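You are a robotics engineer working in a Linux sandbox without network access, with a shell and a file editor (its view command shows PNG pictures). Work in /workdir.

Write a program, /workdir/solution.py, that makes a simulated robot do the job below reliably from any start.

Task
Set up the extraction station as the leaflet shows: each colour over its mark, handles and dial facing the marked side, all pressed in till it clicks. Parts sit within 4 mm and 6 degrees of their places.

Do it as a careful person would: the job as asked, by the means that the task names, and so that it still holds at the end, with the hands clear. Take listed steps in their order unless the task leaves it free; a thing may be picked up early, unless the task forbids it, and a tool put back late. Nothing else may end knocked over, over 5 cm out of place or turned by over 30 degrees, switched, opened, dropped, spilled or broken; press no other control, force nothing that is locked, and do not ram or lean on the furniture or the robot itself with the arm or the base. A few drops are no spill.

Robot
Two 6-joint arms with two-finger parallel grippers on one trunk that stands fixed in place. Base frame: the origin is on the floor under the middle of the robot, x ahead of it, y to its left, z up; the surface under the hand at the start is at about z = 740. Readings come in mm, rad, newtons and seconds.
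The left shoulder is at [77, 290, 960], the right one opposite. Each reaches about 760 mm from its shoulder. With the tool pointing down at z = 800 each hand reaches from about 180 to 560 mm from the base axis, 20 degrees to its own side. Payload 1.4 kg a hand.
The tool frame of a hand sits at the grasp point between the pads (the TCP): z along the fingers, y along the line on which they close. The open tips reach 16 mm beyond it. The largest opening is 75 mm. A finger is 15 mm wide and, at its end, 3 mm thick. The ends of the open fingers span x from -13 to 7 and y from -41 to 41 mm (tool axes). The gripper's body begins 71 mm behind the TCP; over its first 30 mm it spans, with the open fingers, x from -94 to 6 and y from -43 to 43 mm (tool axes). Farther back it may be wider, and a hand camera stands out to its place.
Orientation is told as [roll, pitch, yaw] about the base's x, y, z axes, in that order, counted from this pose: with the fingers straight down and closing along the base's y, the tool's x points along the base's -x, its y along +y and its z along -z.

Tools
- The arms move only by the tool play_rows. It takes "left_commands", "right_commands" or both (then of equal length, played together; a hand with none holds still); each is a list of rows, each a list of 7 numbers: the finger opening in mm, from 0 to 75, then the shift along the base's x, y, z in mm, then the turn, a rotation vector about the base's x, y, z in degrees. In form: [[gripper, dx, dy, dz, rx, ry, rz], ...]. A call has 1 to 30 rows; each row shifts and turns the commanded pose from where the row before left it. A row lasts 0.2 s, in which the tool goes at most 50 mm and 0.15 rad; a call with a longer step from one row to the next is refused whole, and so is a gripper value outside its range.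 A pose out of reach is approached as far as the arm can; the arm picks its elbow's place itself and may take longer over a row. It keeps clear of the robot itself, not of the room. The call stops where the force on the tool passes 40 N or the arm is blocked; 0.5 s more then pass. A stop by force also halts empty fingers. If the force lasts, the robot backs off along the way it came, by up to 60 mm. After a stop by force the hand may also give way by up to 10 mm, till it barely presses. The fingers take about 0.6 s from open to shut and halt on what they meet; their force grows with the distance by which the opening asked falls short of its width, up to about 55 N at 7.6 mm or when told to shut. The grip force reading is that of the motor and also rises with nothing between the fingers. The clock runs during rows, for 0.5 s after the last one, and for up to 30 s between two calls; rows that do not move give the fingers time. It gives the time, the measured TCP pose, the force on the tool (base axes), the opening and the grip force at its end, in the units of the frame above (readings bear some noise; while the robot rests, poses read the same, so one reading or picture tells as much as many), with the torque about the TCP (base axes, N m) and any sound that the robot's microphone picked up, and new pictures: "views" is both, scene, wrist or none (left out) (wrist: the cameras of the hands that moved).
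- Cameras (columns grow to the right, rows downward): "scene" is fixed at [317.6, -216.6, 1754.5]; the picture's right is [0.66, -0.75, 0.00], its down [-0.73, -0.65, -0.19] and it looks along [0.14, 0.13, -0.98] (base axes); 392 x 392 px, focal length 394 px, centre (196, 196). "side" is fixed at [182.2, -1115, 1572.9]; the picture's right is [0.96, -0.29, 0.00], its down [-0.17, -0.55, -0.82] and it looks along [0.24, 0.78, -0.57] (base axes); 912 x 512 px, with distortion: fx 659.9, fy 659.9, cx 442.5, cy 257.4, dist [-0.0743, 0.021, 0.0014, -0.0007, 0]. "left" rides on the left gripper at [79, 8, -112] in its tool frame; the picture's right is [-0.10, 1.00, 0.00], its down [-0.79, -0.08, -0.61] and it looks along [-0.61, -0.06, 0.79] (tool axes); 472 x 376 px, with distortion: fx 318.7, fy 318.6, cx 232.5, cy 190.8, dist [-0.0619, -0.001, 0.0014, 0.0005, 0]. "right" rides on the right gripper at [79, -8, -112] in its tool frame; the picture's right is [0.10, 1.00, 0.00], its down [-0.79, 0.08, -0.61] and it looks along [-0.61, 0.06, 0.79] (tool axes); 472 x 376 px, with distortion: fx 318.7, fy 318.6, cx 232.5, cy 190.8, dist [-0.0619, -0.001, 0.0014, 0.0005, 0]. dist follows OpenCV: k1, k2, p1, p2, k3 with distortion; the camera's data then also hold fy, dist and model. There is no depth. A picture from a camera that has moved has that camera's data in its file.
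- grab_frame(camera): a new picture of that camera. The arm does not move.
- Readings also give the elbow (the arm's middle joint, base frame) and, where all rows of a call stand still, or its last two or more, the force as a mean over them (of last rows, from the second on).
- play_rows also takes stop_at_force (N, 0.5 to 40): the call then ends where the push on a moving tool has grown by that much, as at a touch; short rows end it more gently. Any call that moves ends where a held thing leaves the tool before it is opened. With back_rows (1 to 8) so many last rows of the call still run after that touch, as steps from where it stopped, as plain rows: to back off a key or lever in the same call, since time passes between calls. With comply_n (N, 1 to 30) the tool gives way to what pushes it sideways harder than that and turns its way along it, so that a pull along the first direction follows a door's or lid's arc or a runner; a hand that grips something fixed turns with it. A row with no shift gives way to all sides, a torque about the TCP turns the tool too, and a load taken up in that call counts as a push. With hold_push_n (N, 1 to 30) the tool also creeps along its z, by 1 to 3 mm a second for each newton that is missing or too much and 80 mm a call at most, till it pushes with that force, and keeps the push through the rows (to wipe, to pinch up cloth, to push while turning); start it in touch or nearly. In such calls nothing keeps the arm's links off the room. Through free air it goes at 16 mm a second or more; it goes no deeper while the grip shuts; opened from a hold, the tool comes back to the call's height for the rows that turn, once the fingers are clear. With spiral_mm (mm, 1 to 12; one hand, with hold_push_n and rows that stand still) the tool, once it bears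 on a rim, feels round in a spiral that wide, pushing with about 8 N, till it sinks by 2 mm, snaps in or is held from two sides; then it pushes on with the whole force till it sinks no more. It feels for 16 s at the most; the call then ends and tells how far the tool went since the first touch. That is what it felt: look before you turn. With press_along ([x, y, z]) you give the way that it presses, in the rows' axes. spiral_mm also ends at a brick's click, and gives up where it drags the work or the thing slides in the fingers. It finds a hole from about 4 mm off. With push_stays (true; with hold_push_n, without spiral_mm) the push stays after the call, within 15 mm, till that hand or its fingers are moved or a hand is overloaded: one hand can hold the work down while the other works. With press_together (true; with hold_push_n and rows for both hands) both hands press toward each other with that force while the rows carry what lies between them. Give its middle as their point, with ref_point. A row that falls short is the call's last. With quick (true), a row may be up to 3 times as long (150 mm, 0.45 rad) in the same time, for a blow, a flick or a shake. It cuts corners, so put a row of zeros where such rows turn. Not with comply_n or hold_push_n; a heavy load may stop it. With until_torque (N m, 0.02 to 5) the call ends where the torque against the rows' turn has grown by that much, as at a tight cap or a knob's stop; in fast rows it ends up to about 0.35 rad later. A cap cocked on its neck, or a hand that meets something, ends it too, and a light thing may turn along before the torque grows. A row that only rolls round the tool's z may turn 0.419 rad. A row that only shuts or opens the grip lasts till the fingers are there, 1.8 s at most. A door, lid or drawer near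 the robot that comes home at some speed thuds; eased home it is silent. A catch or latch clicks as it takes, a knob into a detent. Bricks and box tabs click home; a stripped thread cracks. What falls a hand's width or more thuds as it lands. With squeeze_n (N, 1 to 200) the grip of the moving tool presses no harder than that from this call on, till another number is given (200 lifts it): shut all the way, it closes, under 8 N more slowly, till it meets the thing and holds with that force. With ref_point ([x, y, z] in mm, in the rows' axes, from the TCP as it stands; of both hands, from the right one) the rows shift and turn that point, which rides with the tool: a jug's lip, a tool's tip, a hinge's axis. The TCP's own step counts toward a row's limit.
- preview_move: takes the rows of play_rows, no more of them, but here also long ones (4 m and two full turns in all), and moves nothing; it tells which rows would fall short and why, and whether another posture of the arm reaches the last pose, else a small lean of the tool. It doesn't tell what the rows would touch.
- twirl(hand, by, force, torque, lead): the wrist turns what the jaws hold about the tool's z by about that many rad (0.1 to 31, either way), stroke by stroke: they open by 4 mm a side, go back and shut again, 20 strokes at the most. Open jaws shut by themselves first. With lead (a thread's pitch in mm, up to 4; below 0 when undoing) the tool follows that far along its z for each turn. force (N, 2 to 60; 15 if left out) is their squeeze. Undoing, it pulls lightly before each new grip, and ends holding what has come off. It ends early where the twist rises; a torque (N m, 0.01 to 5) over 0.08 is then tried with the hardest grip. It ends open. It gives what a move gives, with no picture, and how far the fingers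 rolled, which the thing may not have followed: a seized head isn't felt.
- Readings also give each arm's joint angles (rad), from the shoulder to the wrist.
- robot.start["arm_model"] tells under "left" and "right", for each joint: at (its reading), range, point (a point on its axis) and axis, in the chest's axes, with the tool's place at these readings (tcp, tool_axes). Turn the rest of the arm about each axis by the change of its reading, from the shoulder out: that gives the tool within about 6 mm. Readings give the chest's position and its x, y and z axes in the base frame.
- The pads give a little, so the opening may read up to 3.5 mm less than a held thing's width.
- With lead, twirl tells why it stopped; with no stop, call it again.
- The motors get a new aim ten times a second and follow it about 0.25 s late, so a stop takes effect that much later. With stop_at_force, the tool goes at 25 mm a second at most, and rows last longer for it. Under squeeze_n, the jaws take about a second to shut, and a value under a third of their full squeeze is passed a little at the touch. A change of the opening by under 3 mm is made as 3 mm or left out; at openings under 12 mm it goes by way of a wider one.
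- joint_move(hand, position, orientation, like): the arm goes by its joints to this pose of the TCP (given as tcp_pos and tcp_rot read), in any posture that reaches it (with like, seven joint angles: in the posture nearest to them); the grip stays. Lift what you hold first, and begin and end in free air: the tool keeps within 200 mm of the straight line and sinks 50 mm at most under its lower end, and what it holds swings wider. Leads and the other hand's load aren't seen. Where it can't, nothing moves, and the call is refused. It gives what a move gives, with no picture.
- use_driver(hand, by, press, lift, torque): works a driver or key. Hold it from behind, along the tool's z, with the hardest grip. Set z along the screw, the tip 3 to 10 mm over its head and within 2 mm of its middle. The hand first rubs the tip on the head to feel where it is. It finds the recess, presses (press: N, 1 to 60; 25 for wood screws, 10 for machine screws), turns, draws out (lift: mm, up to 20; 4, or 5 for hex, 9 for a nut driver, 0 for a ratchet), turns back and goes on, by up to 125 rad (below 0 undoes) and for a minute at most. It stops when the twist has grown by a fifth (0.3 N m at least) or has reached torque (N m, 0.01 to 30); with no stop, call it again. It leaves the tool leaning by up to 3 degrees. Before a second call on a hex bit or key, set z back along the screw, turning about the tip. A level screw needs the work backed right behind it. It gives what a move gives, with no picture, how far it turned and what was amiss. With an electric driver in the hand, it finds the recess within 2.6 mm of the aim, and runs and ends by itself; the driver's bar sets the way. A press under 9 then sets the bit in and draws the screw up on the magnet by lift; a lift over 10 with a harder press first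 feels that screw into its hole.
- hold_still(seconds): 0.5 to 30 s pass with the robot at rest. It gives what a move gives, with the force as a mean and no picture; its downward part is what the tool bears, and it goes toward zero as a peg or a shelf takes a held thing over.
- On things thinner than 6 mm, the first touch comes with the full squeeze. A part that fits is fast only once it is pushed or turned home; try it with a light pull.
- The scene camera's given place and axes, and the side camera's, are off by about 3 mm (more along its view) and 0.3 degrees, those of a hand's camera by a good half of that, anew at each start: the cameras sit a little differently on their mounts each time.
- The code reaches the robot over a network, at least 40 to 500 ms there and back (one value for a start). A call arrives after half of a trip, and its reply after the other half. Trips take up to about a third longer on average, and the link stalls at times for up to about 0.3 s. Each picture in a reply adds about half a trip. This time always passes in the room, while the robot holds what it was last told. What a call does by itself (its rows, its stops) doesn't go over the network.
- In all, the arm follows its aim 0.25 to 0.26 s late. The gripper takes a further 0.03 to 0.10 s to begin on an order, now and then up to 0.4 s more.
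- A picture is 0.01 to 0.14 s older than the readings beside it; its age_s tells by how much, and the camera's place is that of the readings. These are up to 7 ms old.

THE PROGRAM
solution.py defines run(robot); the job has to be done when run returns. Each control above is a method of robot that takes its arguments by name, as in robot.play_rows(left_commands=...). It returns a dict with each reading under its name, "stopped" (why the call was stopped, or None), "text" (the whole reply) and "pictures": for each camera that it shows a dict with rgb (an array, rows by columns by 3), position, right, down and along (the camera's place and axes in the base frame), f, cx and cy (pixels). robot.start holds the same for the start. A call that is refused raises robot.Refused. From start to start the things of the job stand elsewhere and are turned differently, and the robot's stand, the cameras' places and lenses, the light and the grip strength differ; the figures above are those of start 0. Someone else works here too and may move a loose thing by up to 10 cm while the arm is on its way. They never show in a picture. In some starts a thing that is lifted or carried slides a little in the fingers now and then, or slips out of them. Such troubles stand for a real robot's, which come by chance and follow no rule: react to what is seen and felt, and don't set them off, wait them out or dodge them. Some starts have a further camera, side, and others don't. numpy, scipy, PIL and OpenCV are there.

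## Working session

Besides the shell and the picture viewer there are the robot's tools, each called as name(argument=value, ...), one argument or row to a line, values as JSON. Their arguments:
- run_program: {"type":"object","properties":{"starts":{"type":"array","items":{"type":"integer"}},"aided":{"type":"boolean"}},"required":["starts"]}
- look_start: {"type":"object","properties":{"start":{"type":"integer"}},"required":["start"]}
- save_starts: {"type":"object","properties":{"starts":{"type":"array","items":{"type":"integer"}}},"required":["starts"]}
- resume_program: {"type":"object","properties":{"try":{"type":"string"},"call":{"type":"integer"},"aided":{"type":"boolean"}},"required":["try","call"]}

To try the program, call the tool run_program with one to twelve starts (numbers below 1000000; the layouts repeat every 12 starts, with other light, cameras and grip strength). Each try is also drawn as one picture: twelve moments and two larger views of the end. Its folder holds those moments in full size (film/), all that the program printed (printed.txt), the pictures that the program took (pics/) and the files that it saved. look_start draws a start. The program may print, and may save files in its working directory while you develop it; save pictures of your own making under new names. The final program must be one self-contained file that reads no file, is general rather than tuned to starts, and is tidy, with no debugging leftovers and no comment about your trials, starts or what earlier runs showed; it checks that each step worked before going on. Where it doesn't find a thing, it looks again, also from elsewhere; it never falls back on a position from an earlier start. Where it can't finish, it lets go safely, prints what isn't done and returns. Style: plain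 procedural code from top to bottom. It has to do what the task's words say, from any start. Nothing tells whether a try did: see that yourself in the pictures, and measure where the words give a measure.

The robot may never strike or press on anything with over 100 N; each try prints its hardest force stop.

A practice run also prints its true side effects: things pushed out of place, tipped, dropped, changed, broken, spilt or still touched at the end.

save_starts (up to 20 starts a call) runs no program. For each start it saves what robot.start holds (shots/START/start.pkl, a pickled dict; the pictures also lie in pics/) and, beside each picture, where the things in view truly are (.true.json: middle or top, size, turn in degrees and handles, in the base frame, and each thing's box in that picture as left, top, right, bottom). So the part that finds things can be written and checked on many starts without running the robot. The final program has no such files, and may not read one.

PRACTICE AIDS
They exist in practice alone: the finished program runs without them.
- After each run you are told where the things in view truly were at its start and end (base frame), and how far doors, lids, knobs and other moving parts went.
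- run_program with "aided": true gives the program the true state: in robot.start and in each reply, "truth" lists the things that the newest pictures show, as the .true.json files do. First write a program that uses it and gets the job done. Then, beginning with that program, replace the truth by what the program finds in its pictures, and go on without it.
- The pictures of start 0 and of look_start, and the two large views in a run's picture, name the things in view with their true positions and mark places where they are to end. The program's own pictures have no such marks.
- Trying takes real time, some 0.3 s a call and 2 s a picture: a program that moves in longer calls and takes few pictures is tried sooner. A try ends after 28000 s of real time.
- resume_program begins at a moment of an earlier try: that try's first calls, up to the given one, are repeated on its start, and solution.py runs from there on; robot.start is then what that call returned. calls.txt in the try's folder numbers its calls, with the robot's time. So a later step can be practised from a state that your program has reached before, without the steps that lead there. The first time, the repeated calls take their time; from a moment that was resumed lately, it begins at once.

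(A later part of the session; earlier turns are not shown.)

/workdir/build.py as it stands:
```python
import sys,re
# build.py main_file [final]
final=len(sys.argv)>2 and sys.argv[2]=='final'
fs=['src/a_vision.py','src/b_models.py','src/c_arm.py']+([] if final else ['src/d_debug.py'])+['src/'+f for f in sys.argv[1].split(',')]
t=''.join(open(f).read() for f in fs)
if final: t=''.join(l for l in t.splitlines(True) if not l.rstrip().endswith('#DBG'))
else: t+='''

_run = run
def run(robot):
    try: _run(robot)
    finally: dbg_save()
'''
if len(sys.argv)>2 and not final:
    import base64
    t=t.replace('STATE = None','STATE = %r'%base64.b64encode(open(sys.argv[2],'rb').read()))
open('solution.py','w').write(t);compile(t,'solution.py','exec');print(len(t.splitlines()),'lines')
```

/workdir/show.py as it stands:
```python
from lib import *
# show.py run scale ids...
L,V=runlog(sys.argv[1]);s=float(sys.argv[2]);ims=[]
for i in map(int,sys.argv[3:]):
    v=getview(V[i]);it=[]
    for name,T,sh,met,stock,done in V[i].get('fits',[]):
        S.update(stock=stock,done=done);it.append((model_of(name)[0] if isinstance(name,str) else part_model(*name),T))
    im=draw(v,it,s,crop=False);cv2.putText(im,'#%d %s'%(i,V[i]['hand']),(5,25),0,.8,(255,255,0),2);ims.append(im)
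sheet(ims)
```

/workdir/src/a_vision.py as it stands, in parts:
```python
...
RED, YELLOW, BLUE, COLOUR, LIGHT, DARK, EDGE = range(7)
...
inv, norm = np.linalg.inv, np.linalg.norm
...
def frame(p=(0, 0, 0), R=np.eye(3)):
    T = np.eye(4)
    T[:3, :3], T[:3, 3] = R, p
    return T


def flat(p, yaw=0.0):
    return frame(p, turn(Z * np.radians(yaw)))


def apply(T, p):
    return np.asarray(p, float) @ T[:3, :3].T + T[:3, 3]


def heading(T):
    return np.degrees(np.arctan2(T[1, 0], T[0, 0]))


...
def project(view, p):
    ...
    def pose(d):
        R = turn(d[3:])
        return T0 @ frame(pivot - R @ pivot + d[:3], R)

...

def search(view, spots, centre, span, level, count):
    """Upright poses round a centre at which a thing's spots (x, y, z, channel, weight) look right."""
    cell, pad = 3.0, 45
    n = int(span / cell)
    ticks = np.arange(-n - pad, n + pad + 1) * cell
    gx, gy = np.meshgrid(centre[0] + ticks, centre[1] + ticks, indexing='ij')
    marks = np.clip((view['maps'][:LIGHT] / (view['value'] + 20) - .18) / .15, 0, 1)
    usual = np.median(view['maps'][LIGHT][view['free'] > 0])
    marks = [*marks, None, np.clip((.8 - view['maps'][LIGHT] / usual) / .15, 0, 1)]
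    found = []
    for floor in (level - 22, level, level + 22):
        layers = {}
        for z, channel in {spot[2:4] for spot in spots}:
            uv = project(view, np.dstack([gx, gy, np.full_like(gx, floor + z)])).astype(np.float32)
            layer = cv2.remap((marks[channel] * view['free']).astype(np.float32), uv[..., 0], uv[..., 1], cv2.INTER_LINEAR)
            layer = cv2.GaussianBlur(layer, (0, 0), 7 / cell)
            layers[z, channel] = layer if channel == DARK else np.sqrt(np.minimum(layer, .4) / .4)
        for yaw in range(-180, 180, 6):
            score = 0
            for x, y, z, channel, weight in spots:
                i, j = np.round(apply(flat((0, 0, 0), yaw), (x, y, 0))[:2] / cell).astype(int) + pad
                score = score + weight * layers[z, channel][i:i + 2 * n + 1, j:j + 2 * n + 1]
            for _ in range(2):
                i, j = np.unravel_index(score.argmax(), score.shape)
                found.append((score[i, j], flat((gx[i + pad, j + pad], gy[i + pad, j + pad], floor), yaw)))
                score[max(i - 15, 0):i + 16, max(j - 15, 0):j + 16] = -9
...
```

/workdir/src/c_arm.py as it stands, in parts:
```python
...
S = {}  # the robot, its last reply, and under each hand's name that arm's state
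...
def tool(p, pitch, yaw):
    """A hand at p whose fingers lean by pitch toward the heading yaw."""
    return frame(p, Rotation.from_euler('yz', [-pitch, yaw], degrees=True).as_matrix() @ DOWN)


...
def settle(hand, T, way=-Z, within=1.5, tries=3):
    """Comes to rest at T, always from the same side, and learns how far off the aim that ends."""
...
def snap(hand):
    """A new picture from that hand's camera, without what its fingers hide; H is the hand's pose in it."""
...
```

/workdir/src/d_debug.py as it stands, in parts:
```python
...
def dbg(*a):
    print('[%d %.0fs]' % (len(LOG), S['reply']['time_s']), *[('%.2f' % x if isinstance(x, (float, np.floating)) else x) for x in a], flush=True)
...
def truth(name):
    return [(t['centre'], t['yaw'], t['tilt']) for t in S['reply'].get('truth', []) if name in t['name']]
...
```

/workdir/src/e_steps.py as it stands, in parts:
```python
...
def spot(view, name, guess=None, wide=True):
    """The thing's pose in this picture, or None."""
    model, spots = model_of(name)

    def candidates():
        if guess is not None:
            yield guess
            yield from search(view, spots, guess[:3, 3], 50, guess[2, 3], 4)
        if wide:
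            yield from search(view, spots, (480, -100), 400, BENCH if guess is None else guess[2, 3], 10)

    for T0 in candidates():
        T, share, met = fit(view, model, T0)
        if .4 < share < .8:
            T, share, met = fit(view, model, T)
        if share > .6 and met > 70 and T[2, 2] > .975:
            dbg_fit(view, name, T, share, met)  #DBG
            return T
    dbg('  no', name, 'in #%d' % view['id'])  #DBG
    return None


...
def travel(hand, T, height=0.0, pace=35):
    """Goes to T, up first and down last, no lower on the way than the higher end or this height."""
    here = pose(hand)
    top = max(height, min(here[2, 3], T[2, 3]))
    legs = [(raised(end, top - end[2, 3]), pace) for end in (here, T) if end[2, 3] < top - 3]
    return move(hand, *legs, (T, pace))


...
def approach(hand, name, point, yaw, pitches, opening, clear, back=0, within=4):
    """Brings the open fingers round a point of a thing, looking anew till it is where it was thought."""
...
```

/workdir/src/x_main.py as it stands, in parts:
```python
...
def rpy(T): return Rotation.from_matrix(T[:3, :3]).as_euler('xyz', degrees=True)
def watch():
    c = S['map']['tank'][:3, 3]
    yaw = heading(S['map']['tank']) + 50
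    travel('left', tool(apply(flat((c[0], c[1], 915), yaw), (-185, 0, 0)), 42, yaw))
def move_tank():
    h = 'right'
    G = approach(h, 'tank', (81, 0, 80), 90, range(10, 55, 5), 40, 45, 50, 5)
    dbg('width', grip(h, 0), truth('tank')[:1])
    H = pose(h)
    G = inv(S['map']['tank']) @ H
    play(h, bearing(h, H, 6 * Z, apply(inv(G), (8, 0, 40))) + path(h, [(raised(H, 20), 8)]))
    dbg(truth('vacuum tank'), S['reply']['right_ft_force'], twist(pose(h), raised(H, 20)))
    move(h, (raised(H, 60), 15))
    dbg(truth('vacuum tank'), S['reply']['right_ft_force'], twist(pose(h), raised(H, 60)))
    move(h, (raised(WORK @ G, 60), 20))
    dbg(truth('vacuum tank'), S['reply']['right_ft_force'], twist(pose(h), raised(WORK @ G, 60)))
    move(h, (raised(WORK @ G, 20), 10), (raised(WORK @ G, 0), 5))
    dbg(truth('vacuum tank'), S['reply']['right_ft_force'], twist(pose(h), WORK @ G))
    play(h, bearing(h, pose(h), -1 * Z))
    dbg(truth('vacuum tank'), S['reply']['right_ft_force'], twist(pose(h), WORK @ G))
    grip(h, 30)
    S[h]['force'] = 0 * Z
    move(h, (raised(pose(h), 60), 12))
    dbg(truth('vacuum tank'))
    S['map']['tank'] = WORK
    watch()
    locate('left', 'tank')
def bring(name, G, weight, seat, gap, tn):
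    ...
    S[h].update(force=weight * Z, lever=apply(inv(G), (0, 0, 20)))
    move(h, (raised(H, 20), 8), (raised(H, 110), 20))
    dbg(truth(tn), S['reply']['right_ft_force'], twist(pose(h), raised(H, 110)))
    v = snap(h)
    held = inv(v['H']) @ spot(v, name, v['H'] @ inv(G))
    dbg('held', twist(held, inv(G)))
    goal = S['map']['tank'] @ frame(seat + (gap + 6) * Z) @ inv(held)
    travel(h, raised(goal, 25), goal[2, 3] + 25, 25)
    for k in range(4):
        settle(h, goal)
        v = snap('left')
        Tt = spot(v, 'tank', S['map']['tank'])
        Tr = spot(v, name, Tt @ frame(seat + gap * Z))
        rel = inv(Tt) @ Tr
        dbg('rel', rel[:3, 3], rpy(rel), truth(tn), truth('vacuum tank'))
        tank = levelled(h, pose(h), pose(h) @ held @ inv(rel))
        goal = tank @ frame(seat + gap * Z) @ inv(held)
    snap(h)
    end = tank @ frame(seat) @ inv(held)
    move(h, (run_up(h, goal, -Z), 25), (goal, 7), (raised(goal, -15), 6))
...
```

```bash
cd /workdir && head -c 7000 runs/008*/printed.txt
```

```text
[2 3s]   see #0 stand [459.5 122.2 731.5] rpy [ -2.6   2.2 -88.3] 0.91 479
[2 3s]   see #1 rack [ 395.6 -368.8  745.6] rpy [  1.5  -3.  -77.4] 0.96 266
[2 3s]   see #2 tank [ 539.8 -102.7  741.1] rpy [ -0.5   0.5 -78.7] 0.92 160
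[2 3s]   no top in #3
[3 8s]   no top in #4
[4 11s]   see #5 top [ 677.9 -352.5  739.8] rpy [ -0.4  -0.3 -79.1] 1.00 271
[5 14s]   see #6 tank [543.9 -99.7 745.3] rpy [  0.8   0.4 -78.7] 0.84 160
[5 14s] approach tank pitch 15.00 off [0.4 3.1 1.5] [ 0. -0. -0.]
[6 17s]   at grasp [ 2.1 -0.7  0.7]
[7 19s] width 5.90 [([544.0, -114.0, 786.0], -80.0, 0)]
[8 21s] [([542.0, -116.0, 797.0], -80.0, 1)] [-3.9, -1.9, -9.8] [ 1.1  0.7  4.5  0.  -0.   0. ]
[9 22s] [([543.0, -114.0, 837.0], -80.0, 2)] [-11.5, -3.2, -10.2] [-0.1  0.   5.5  0.  -0.   0. ]
[10 26s] [([312.0, -116.0, 834.0], -136.0, 3)] [4.3, 1.6, -6.9] [ 3.5  4.7  3.8  0.  -0.  -0. ]
[11 28s] [([311.0, -115.0, 788.0], -137.0, 1)] [-4.2, -5.1, 5.9] [ 6.2  3.3 -6.4  0.  -0.   0. ]
[12 30s] [([311.0, -116.0, 787.0], -137.0, 1)] [-1.5, -3.2, 4.3] [ 8.6  4.  -4.5  0.  -0.   0. ]
[14 34s] [([311.0, -116.0, 786.0], -137.0, 0)]
[15 37s]   see #7 tank [ 324.1 -103.8  732.3] rpy [  -1.9   -1.4 -133.1] 0.79 171
[15 37s] ===== tank calls so far 23
[16 40s]   see #8 rack [ 382.3 -362.4  740.6] rpy [ -1.6  -0.5 -77.1] 0.98 275
[16 40s] approach rack pitch 10.00 off [-2.2 -1.7  2.4] [0.  0.  0.3]
[17 43s]   at grasp [ 2.2 -1.5  1.4]
[18 45s] width 59.10 [([384.0, -359.0, 780.0], -78.0, 0)]
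[19 47s] [([386.0, -357.0, 890.0], -78.0, 0)] [-3.1, 0.8, -3.8] [-1.9 -0.7 -0.7  0.   0.   0. ]
[19 47s]   see #9 rack [ 387.3 -357.8  851.3] rpy [  0.3  -0.2 -77. ] 0.99 241
[19 47s] held [ 3.8  0.1  1.4 -0.   0.   0. ]
[21 53s] settle right [ 0.5 -1.9  1. ] [-0.1  0.1  0.1] sag [-2.6 -1.1 -0.6  1.7  0.2 -3.7]
[22 54s] settle right [-0.1 -1.  -0.5] [-0.1  0.2 -0.1] sag [-3.7 -0.3 -0.6  2.7  0.1 -4.3]
[22 54s]   see #10 tank [ 331.6 -104.5  734.7] rpy [   0.1   -0.1 -133.2] 0.79 171
[22 54s]   see #10 rack [ 342.1 -107.   828.4] rpy [  -0.    -2.7 -131.6] 0.70 193
[22 54s] rel [-5.3  9.6 93.7] [-0.1 -2.6  1.6] [([328.0, -108.0, 876.0], -135.0, 2)] [([311.0, -116.0, 786.0], -137.0, 0)]
[23 57s] settle right [0.4 0.5 0.1] [-0.  -0.1 -0.2] sag [-3.1  0.3 -1.5  3.   0.9 -1.6]
[23 57s]   see #11 tank [ 331.6 -105.2  734.3] rpy [   0.1   -0.1 -133.3] 0.78 168
[23 57s]   no rack in #11
Traceback (most recent call last):
  File "solution.py", line 835, in run
    try: _run(robot)
         ~~~~^^^^^^^
  File "solution.py", line 825, in run
    bring('rack', approach('right', 'rack', (0, 0, 70), 90, (10, 20, 30), 75, 45), 2, RACK_SEAT, 92, 'rack')
    ~~~~~^^^^^^^^^^^^^^^^^^^^^^^^^^^^^^^^^^^^^^^^^^^^^^^^^^^^^^^^^^^^^^^^^^^^^^^^^^^^^^^^^^^^^^^^^^^^^^^^^^^
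  File "solution.py", line 776, in bring
    rel = inv(Tt) @ Tr
          ~~~~~~~~^~~~
ValueError: matmul: Input operand 1 does not have enough dimensions (has 0, gufunc core with signature (n?,k),(k,m?)->(n?,m?) requires 1)
```

```bash
cd /workdir && python3 show.py 8 2 6 9 10 11
```

```text
(no output)
```

View /workdir/v/a.png

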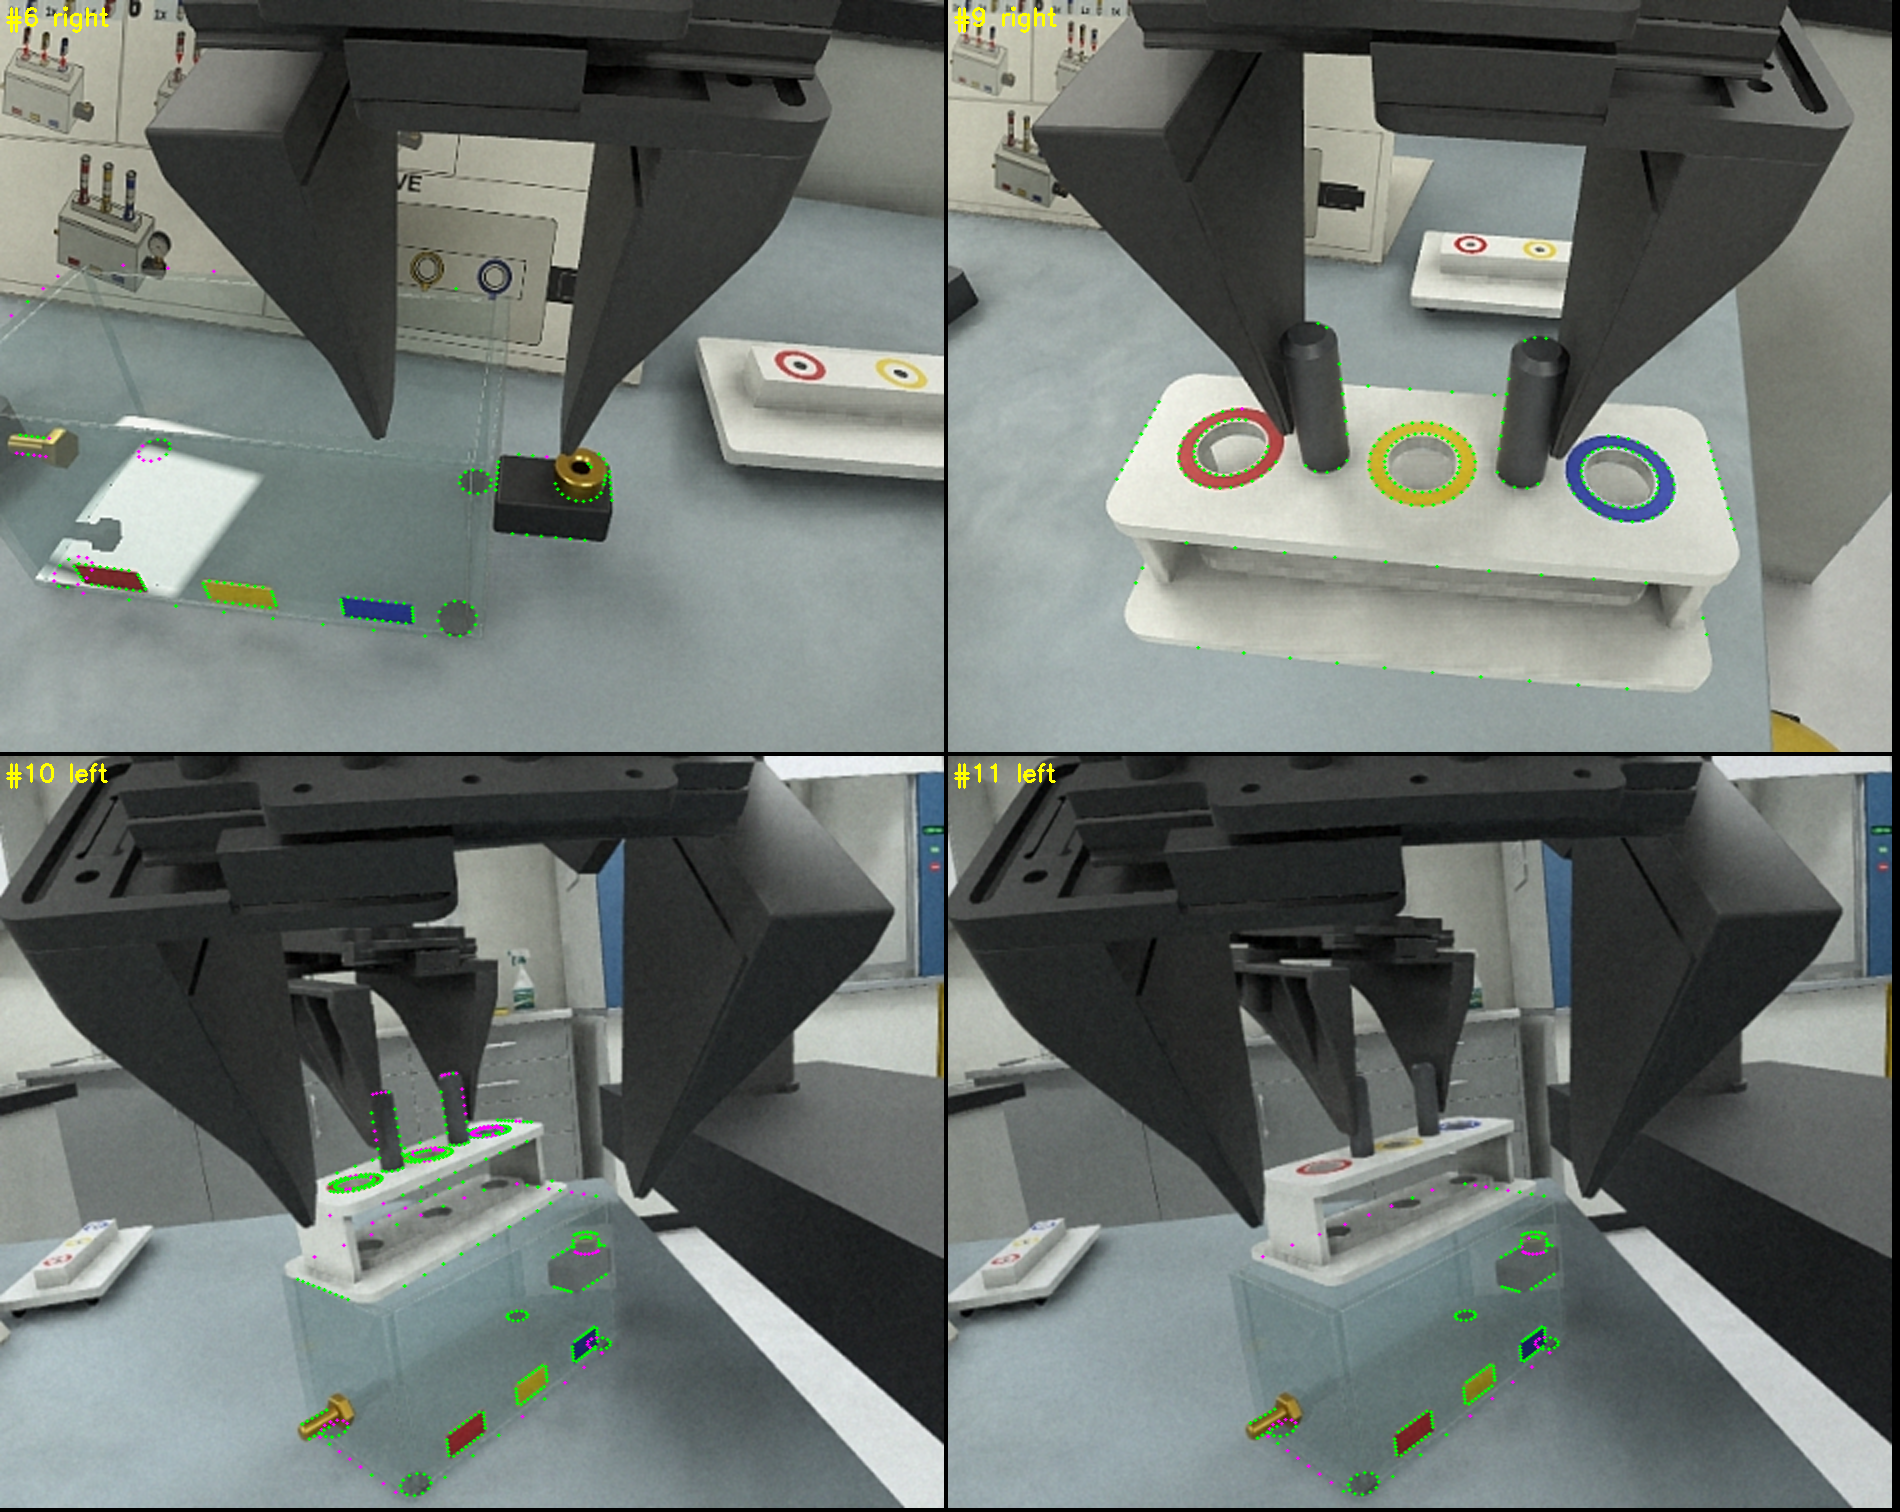

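```bash
cd /workdir && python3 - <<'E'
p='/workdir/src/a_vision.py';t=open(p).read()
a=t.index("def search(")
t=t[:a]+'''def spot_maps(view):
    """For each channel that spots use, how clearly each free pixel shows it, from 0 to 1."""
    hues = view['maps'][:LIGHT] / (view['value'] + 20)
    hues = (hues - np.median(hues, axis=(1, 2), keepdims=True).clip(0) - .1) / .15
    dark = (.8 - view['maps'][LIGHT] / np.median(view['maps'][LIGHT][view['free'] > 0])) / .15
    return {channel: (np.clip(m, 0, 1) * view['free']).astype(np.float32)
            for channel, m in [*enumerate(hues), (DARK, dark)]}


def spread_out(layer, channel, sigma):
    layer = cv2.GaussianBlur(layer, (0, 0), sigma)
    return layer if channel == DARK else np.sqrt(np.minimum(layer, .4) / .4)


def aligned(view, spots, T, span=30):
    """T, moved by up to span mm across the line of sight to where its spots look most right."""
    maps = spot_maps(view)
    scale = view['f'][0] / max(apply(inv(view['T']), T[:3, 3])[2], 50)
    ticks = np.linspace(-span, span, 41) * scale
    du, dv = np.meshgrid(ticks, ticks)
    layers = {channel: spread_out(maps[channel], channel, 6 * scale) for channel in {spot[3] for spot in spots}}
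    score = 0
    for x, y, z, channel, weight in spots:
        u, v = project(view, apply(T, (x, y, z)))
        score = score + weight * map_coordinates(layers[channel], [v + dv, u + du], order=1)
    k = np.argmax(score)
    return frame(view['T'][:3, :3] @ [du.flat[k], dv.flat[k], 0] / scale) @ T


'''+t[a:]
a=t.index("    marks = np.clip((view['maps']");b=t.index("    found = []")
t=t[:a]+"    maps = spot_maps(view)\n"+t[b:]
a=t.index("            layer = cv2.remap(");b=t.index("        for yaw in range(-180")
t=t[:a]+"            layers[z, channel] = spread_out(cv2.remap(maps[channel], uv[..., 0], uv[..., 1], cv2.INTER_LINEAR), channel, 7 / cell)\n"+t[b:]
open(p,'w').write(t)
p='/workdir/src/e_steps.py';t=open(p).read()
t=t.replace("            yield from search(view, spots, guess[:3, 3], 50, guess[2, 3], 4)\n","            yield aligned(view, spots, guess)\n            yield from search(view, spots, guess[:3, 3], 50, guess[2, 3], 4)\n")
t=t.replace("if .4 < share < .8:","if .3 < share < .9:")
open(p,'w').write(t)
p='/workdir/src/x_main.py';t=open(p).read()
a=t.index("def watch(");b=t.index("def move_tank")
t=t[:a]+'''def watch(off=25, D=180, z=975, pitch=33):
    c = S['map']['tank'][:3, 3]
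    yaw = heading(S['map']['tank']) + 90 - off
    travel('left', tool(apply(flat((c[0], c[1], z), yaw), (-D, 0, 0)), pitch, yaw))
'''+t[b:]
t=t.replace('''    for k in range(4):
        settle(h, goal)
        v = snap('left')
''','''    for k in range(3):
        settle(h, goal)
        if k == 2:
            for a in [(10, 195, 975, 33), (40, 170, 975, 33), (65, 170, 975, 33), (45, 150, 1000, 22), (45, 160, 920, 42), (25, 180, 975, 33)]:
                watch(*a)
                v = snap('left')
                Tt = spot(v, 'tank', S['map']['tank'])
                Tr = spot(v, name, Tt @ frame(seat + gap * Z))
                if Tr is not None: dbg(a, 'rel', (inv(Tt) @ Tr)[:3, 3], rpy(inv(Tt) @ Tr), pose(h)[:3, 3], truth(tn), truth('vacuum tank'))
        v = snap('left')
''')
t=t.replace("    bring('rack', approach('right', 'rack', (0, 0, 70), 90, (10, 20, 30)","    watch()\n    bring('rack', approach('right', 'rack', (0, 0, 70), 90, (0, 10, 20, 30)")
open(p,'w').write(t)
E
cat runs/008*/calls.txt | sed -n 18,26p; python3 build.py e_steps.py,x_main.py runs/008_start1/state_tank.pkl
```

```text
18 28.4 s play_rows
19 30.1 s play_rows
20 31.8 s play_rows
21 33.8 s play_rows
22 36.9 s play_rows
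23 37.1 s grab_frame
24 40.5 s play_rows
25 40.7 s grab_frame
26 43.2 s play_rows
870 lines
```

resume_program(
  try="008_start1",
  call=23,
  aided=true,
)

```text
start 1: the program crashed; ended at 66 s after 20 calls; force stops 0; side effects: sp rack is still touched; picture: runs/009_start1/film.png
truly, at the start (base frame, mm): vacuum tank middle [544.0, -114.0, 786.0], turned -80.0 degrees; collecting rack middle [384.0, -359.0, 780.0], turned -78.0 degrees; tank top middle [678.0, -353.0, 758.0], turned -80.0 degrees; red fraction tube middle [486.0, 99.0, 789.0], turned -92.0 degrees; yellow fraction tube middle [484.0, 55.0, 789.0], turned -92.0 degrees; blue fraction tube middle [487.0, 143.0, 789.0], turned -92.0 degrees; vacuum gauge middle [529.0, 97.0, 788.0], turned -92.0 degrees; red stopcock middle [391.0, 58.0, 775.0], turned -92.0 degrees; red sorbent cartridge middle [440.0, 56.0, 777.0], turned -92.0 degrees; yellow stopcock middle [395.0, 146.0, 775.0], turned -92.0 degrees; yellow sorbent cartridge middle [442.0, 100.0, 777.0], turned -92.0 degrees; blue stopcock middle [393.0, 102.0, 775.0], turned -92.0 degrees; blue sorbent cartridge middle [443.0, 144.0, 777.0], turned -92.0 degrees; stator middle [430.0, 297.0, 751.0], turned -90.0 degrees; stator ring middle [488.0, 635.0, 753.0], turned -90.0 degrees; cartridge stand middle [464.0, 99.0, 753.0], turned -92.0 degrees
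truly, at the end (base frame, mm): vacuum tank middle [311.0, -116.0, 786.0], turned -137.0 degrees; collecting rack middle [317.0, -110.0, 880.0], turned -137.0 degrees; tank top middle [678.0, -353.0, 758.0], turned -80.0 degrees; red fraction tube middle [486.0, 99.0, 789.0], turned -92.0 degrees; yellow fraction tube middle [484.0, 55.0, 789.0], turned -92.0 degrees; blue fraction tube middle [487.0, 143.0, 789.0], turned -92.0 degrees; vacuum gauge middle [529.0, 97.0, 788.0], turned -92.0 degrees; red stopcock middle [391.0, 58.0, 775.0], turned -92.0 degrees; red sorbent cartridge middle [440.0, 56.0, 777.0], turned -92.0 degrees; yellow stopcock middle [395.0, 146.0, 775.0], turned -92.0 degrees; yellow sorbent cartridge middle [442.0, 100.0, 777.0], turned -92.0 degrees; blue stopcock middle [393.0, 102.0, 775.0], turned -92.0 degrees; blue sorbent cartridge middle [443.0, 144.0, 777.0], turned -92.0 degrees; cartridge stand middle [464.0, 99.0, 753.0], turned -92.0 degrees; knurled ring nut middle [440.0, 219.0, 765.0], turned -90.0 degrees; stator middle [430.0, 297.0, 751.0], turned -90.0 degrees
  0.  -0.   0. ]
[7 54s] settle right [-0.  -1.4 -0.3] [-0.1  0.   0.3] sag [-1.4 -0.6  1.4 -0.6  0.5 -4. ]
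[7 54s]   see #2 tank [ 338.4 -101.9  737.5] rpy [   1.4    0.6 -133. ] 0.83 169
[7 54s]   see #2 rack [348.  -98.5 834.4] rpy [   1.7   -1.5 -131.2] 0.92 262
[7 54s] rel [-9.9  7.1 96.7] [ 0.3 -2.   1.8] [([329.0, -107.0, 878.0], -135.0, 2)] [([311.0, -116.0, 786.0], -137.0, 0)]
[8 56s] settle right [ 1.7 -0.8  1.3] [ 0.1 -0.  -0.1] sag [-4.2  0.1 -2.1  1.6 -0.3 -5.8]
[9 58s] settle right [-0.2 -0.6  0.7] [-0.2 -0.1  0.1] sag [-3.7 -0.9 -2.7  3.5  1.7 -6. ]
[9 58s]   see #3 tank [ 338.3 -101.7  737.6] rpy [   1.3    0.6 -133. ] 0.81 166
[9 58s]   see #3 rack [ 335.7 -100.2  834.8] rpy [   1.2    0.6 -133.1] 0.87 255
[9 58s] rel [-0.3 -0.7 97.2] [-0.1  0.  -0.1] [([316.0, -109.0, 879.0], -137.0, 0)] [([311.0, -116.0, 786.0], -137.0, 0)]
[10 60s] settle right [-1.  -0.4 -0.7] [-0.2  0.  -0. ] sag [-3.  -1.7 -0.3  2.9  2.8 -4.9]
[11 62s]   see #4 tank [346.  -97.5 743.7] rpy [   2.7    1.3 -132.4] 0.86 187
[11 62s]   see #4 rack [342.9 -95.8 842.4] rpy [   2.3    1.3 -132.4] 0.76 207
[11 62s] (10, 195, 975, 33) rel [-1.5  1.2 98.7] [-0.3 -0.   0. ] [ 317.4 -105.5  908.2] [([317.0, -110.0, 880.0], -137.0, 0)] [([311.0, -116.0, 786.0], -137.0, 0)]
[12 64s]   see #5 tank [ 334.6 -103.1  734.6] rpy [   0.5    0.6 -133. ] 0.79 152
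[12 64s]   see #5 rack [ 334.1 -103.7  832.9] rpy [   0.5    0.5 -133.2] 0.86 244
[12 64s] (40, 170, 975, 33) rel [-0.3  1.  98.4] [ 0.  -0.1 -0.1] [ 317.2 -105.5  908. ] [([317.0, -110.0, 880.0], -137.0, 0)] [([311.0, -116.0, 786.0], -137.0, 0)]
[13 66s]   no tank in #6
Traceback (most recent call last):
  File "solution.py", line 869, in run
    try: _run(robot)
         ~~~~^^^^^^^
  File "solution.py", line 859, in run
    bring('rack', approach('right', 'rack', (0, 0, 70), 90, (0, 10, 20, 30), 75, 45), 2, RACK_SEAT, 92, 'rack')
    ~~~~~^^^^^^^^^^^^^^^^^^^^^^^^^^^^^^^^^^^^^^^^^^^^^^^^^^^^^^^^^^^^^^^^^^^^^^^^^^^^^^^^^^^^^^^^^^^^^^^^^^^^^^
  File "solution.py", line 804, in bring
    Tr = spot(v, name, Tt @ frame(seat + gap * Z))
                       ~~~^~~~~~~~~~~~~~~~~~~~~~~
ValueError: matmul: Input operand 0 does not have enough dimensions (has 0, gufunc core with signature (n?,k),(k,m?)->(n?,m?) requires 1)
```

```bash
cd /workdir && ls runs; cat runs/009*/printed.txt | cut -c1-250
```

```text
002_start0
003_start0
004_start0
005_start0
006_start0
007_start1
008_start1
009_start1
[2 42s]   see #0 rack [ 382.8 -361.4  740.4] rpy [ -1.3  -0.4 -76.6] 0.97 276
[2 42s] approach rack pitch 0.00 off [-2.2 -0.9  2.2] [0.  0.  0.8]
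[3 44s]   at grasp [ 1.5 -0.7  1.8]
[4 46s] width 58.80 [([384.0, -359.0, 780.0], -78.0, 0)]
[5 48s] [([384.0, -357.0, 889.0], -78.0, 0)] [-1.1, -1.0, -3.3] [ 0.6 -2.1  0.1  0.  -0.   0. ]
[5 48s]   see #1 rack [ 384.7 -357.   850.5] rpy [ -0.4  -0.2 -76.5] 0.98 224
[5 48s] held [ 2.1 -0.4  2.2  0.  -0.   0. ]
[7 54s] settle right [-0.  -1.4 -0.3] [-0.1  0.   0.3] sag [-1.4 -0.6  1.4 -0.6  0.5 -4. ]
[7 54s]   see #2 tank [ 338.4 -101.9  737.5] rpy [   1.4    0.6 -133. ] 0.83 169
[7 54s]   see #2 rack [348.  -98.5 834.4] rpy [   1.7   -1.5 -131.2] 0.92 262
[7 54s] rel [-9.9  7.1 96.7] [ 0.3 -2.   1.8] [([329.0, -107.0, 878.0], -135.0, 2)] [([311.0, -116.0, 786.0], -137.0, 0)]
[8 56s] settle right [ 1.7 -0.8  1.3] [ 0.1 -0.  -0.1] sag [-4.2  0.1 -2.1  1.6 -0.3 -5.8]
[9 58s] settle right [-0.2 -0.6  0.7] [-0.2 -0.1  0.1] sag [-3.7 -0.9 -2.7  3.5  1.7 -6. ]
[9 58s]   see #3 tank [ 338.3 -101.7  737.6] rpy [   1.3    0.6 -133. ] 0.81 166
[9 58s]   see #3 rack [ 335.7 -100.2  834.8] rpy [   1.2    0.6 -133.1] 0.87 255
[9 58s] rel [-0.3 -0.7 97.2] [-0.1  0.  -0.1] [([316.0, -109.0, 879.0], -137.0, 0)] [([311.0, -116.0, 786.0], -137.0, 0)]
[10 60s] settle right [-1.  -0.4 -0.7] [-0.2  0.  -0. ] sag [-3.  -1.7 -0.3  2.9  2.8 -4.9]
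[11 62s]   see #4 tank [346.  -97.5 743.7] rpy [   2.7    1.3 -132.4] 0.86 187
[11 62s]   see #4 rack [342.9 -95.8 842.4] rpy [   2.3    1.3 -132.4] 0.76 207
[11 62s] (10, 195, 975, 33) rel [-1.5  1.2 98.7] [-0.3 -0.   0. ] [ 317.4 -105.5  908.2] [([317.0, -110.0, 880.0], -137.0, 0)] [([311.0, -116.0, 786.0], -137.0, 0)]
[12 64s]   see #5 tank [ 334.6 -103.1  734.6] rpy [   0.5    0.6 -133. ] 0.79 152
[12 64s]   see #5 rack [ 334.1 -103.7  832.9] rpy [   0.5    0.5 -133.2] 0.86 244
[12 64s] (40, 170, 975, 33) rel [-0.3  1.  98.4] [ 0.  -0.1 -0.1] [ 317.2 -105.5  908. ] [([317.0, -110.0, 880.0], -137.0, 0)] [([311.0, -116.0, 786.0], -137.0, 0)]
[13 66s]   no tank in #6
Traceback (most recent call last):
  File "solution.py", line 869, in run
    try: _run(robot)
         ~~~~^^^^^^^
  File "solution.py", line 859, in run
    bring('rack', approach('right', 'rack', (0, 0, 70), 90, (0, 10, 20, 30), 75, 45), 2, RACK_SEAT, 92, 'rack')
    ~~~~~^^^^^^^^^^^^^^^^^^^^^^^^^^^^^^^^^^^^^^^^^^^^^^^^^^^^^^^^^^^^^^^^^^^^^^^^^^^^^^^^^^^^^^^^^^^^^^^^^^^^^^
  File "solution.py", line 804, in bring
    Tr = spot(v, name, Tt @ frame(seat + gap * Z))
                       ~~~^~~~~~~~~~~~~~~~~~~~~~~
ValueError: matmul: Input operand 0 does not have enough dimensions (has 0, gufunc core with signature (n?,k),(k,m?)->(n?,m?) requires 1)
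```

```bash
cd /workdir && python3 show.py 9 2 3 4 5 6
```

```text
(no output)
```

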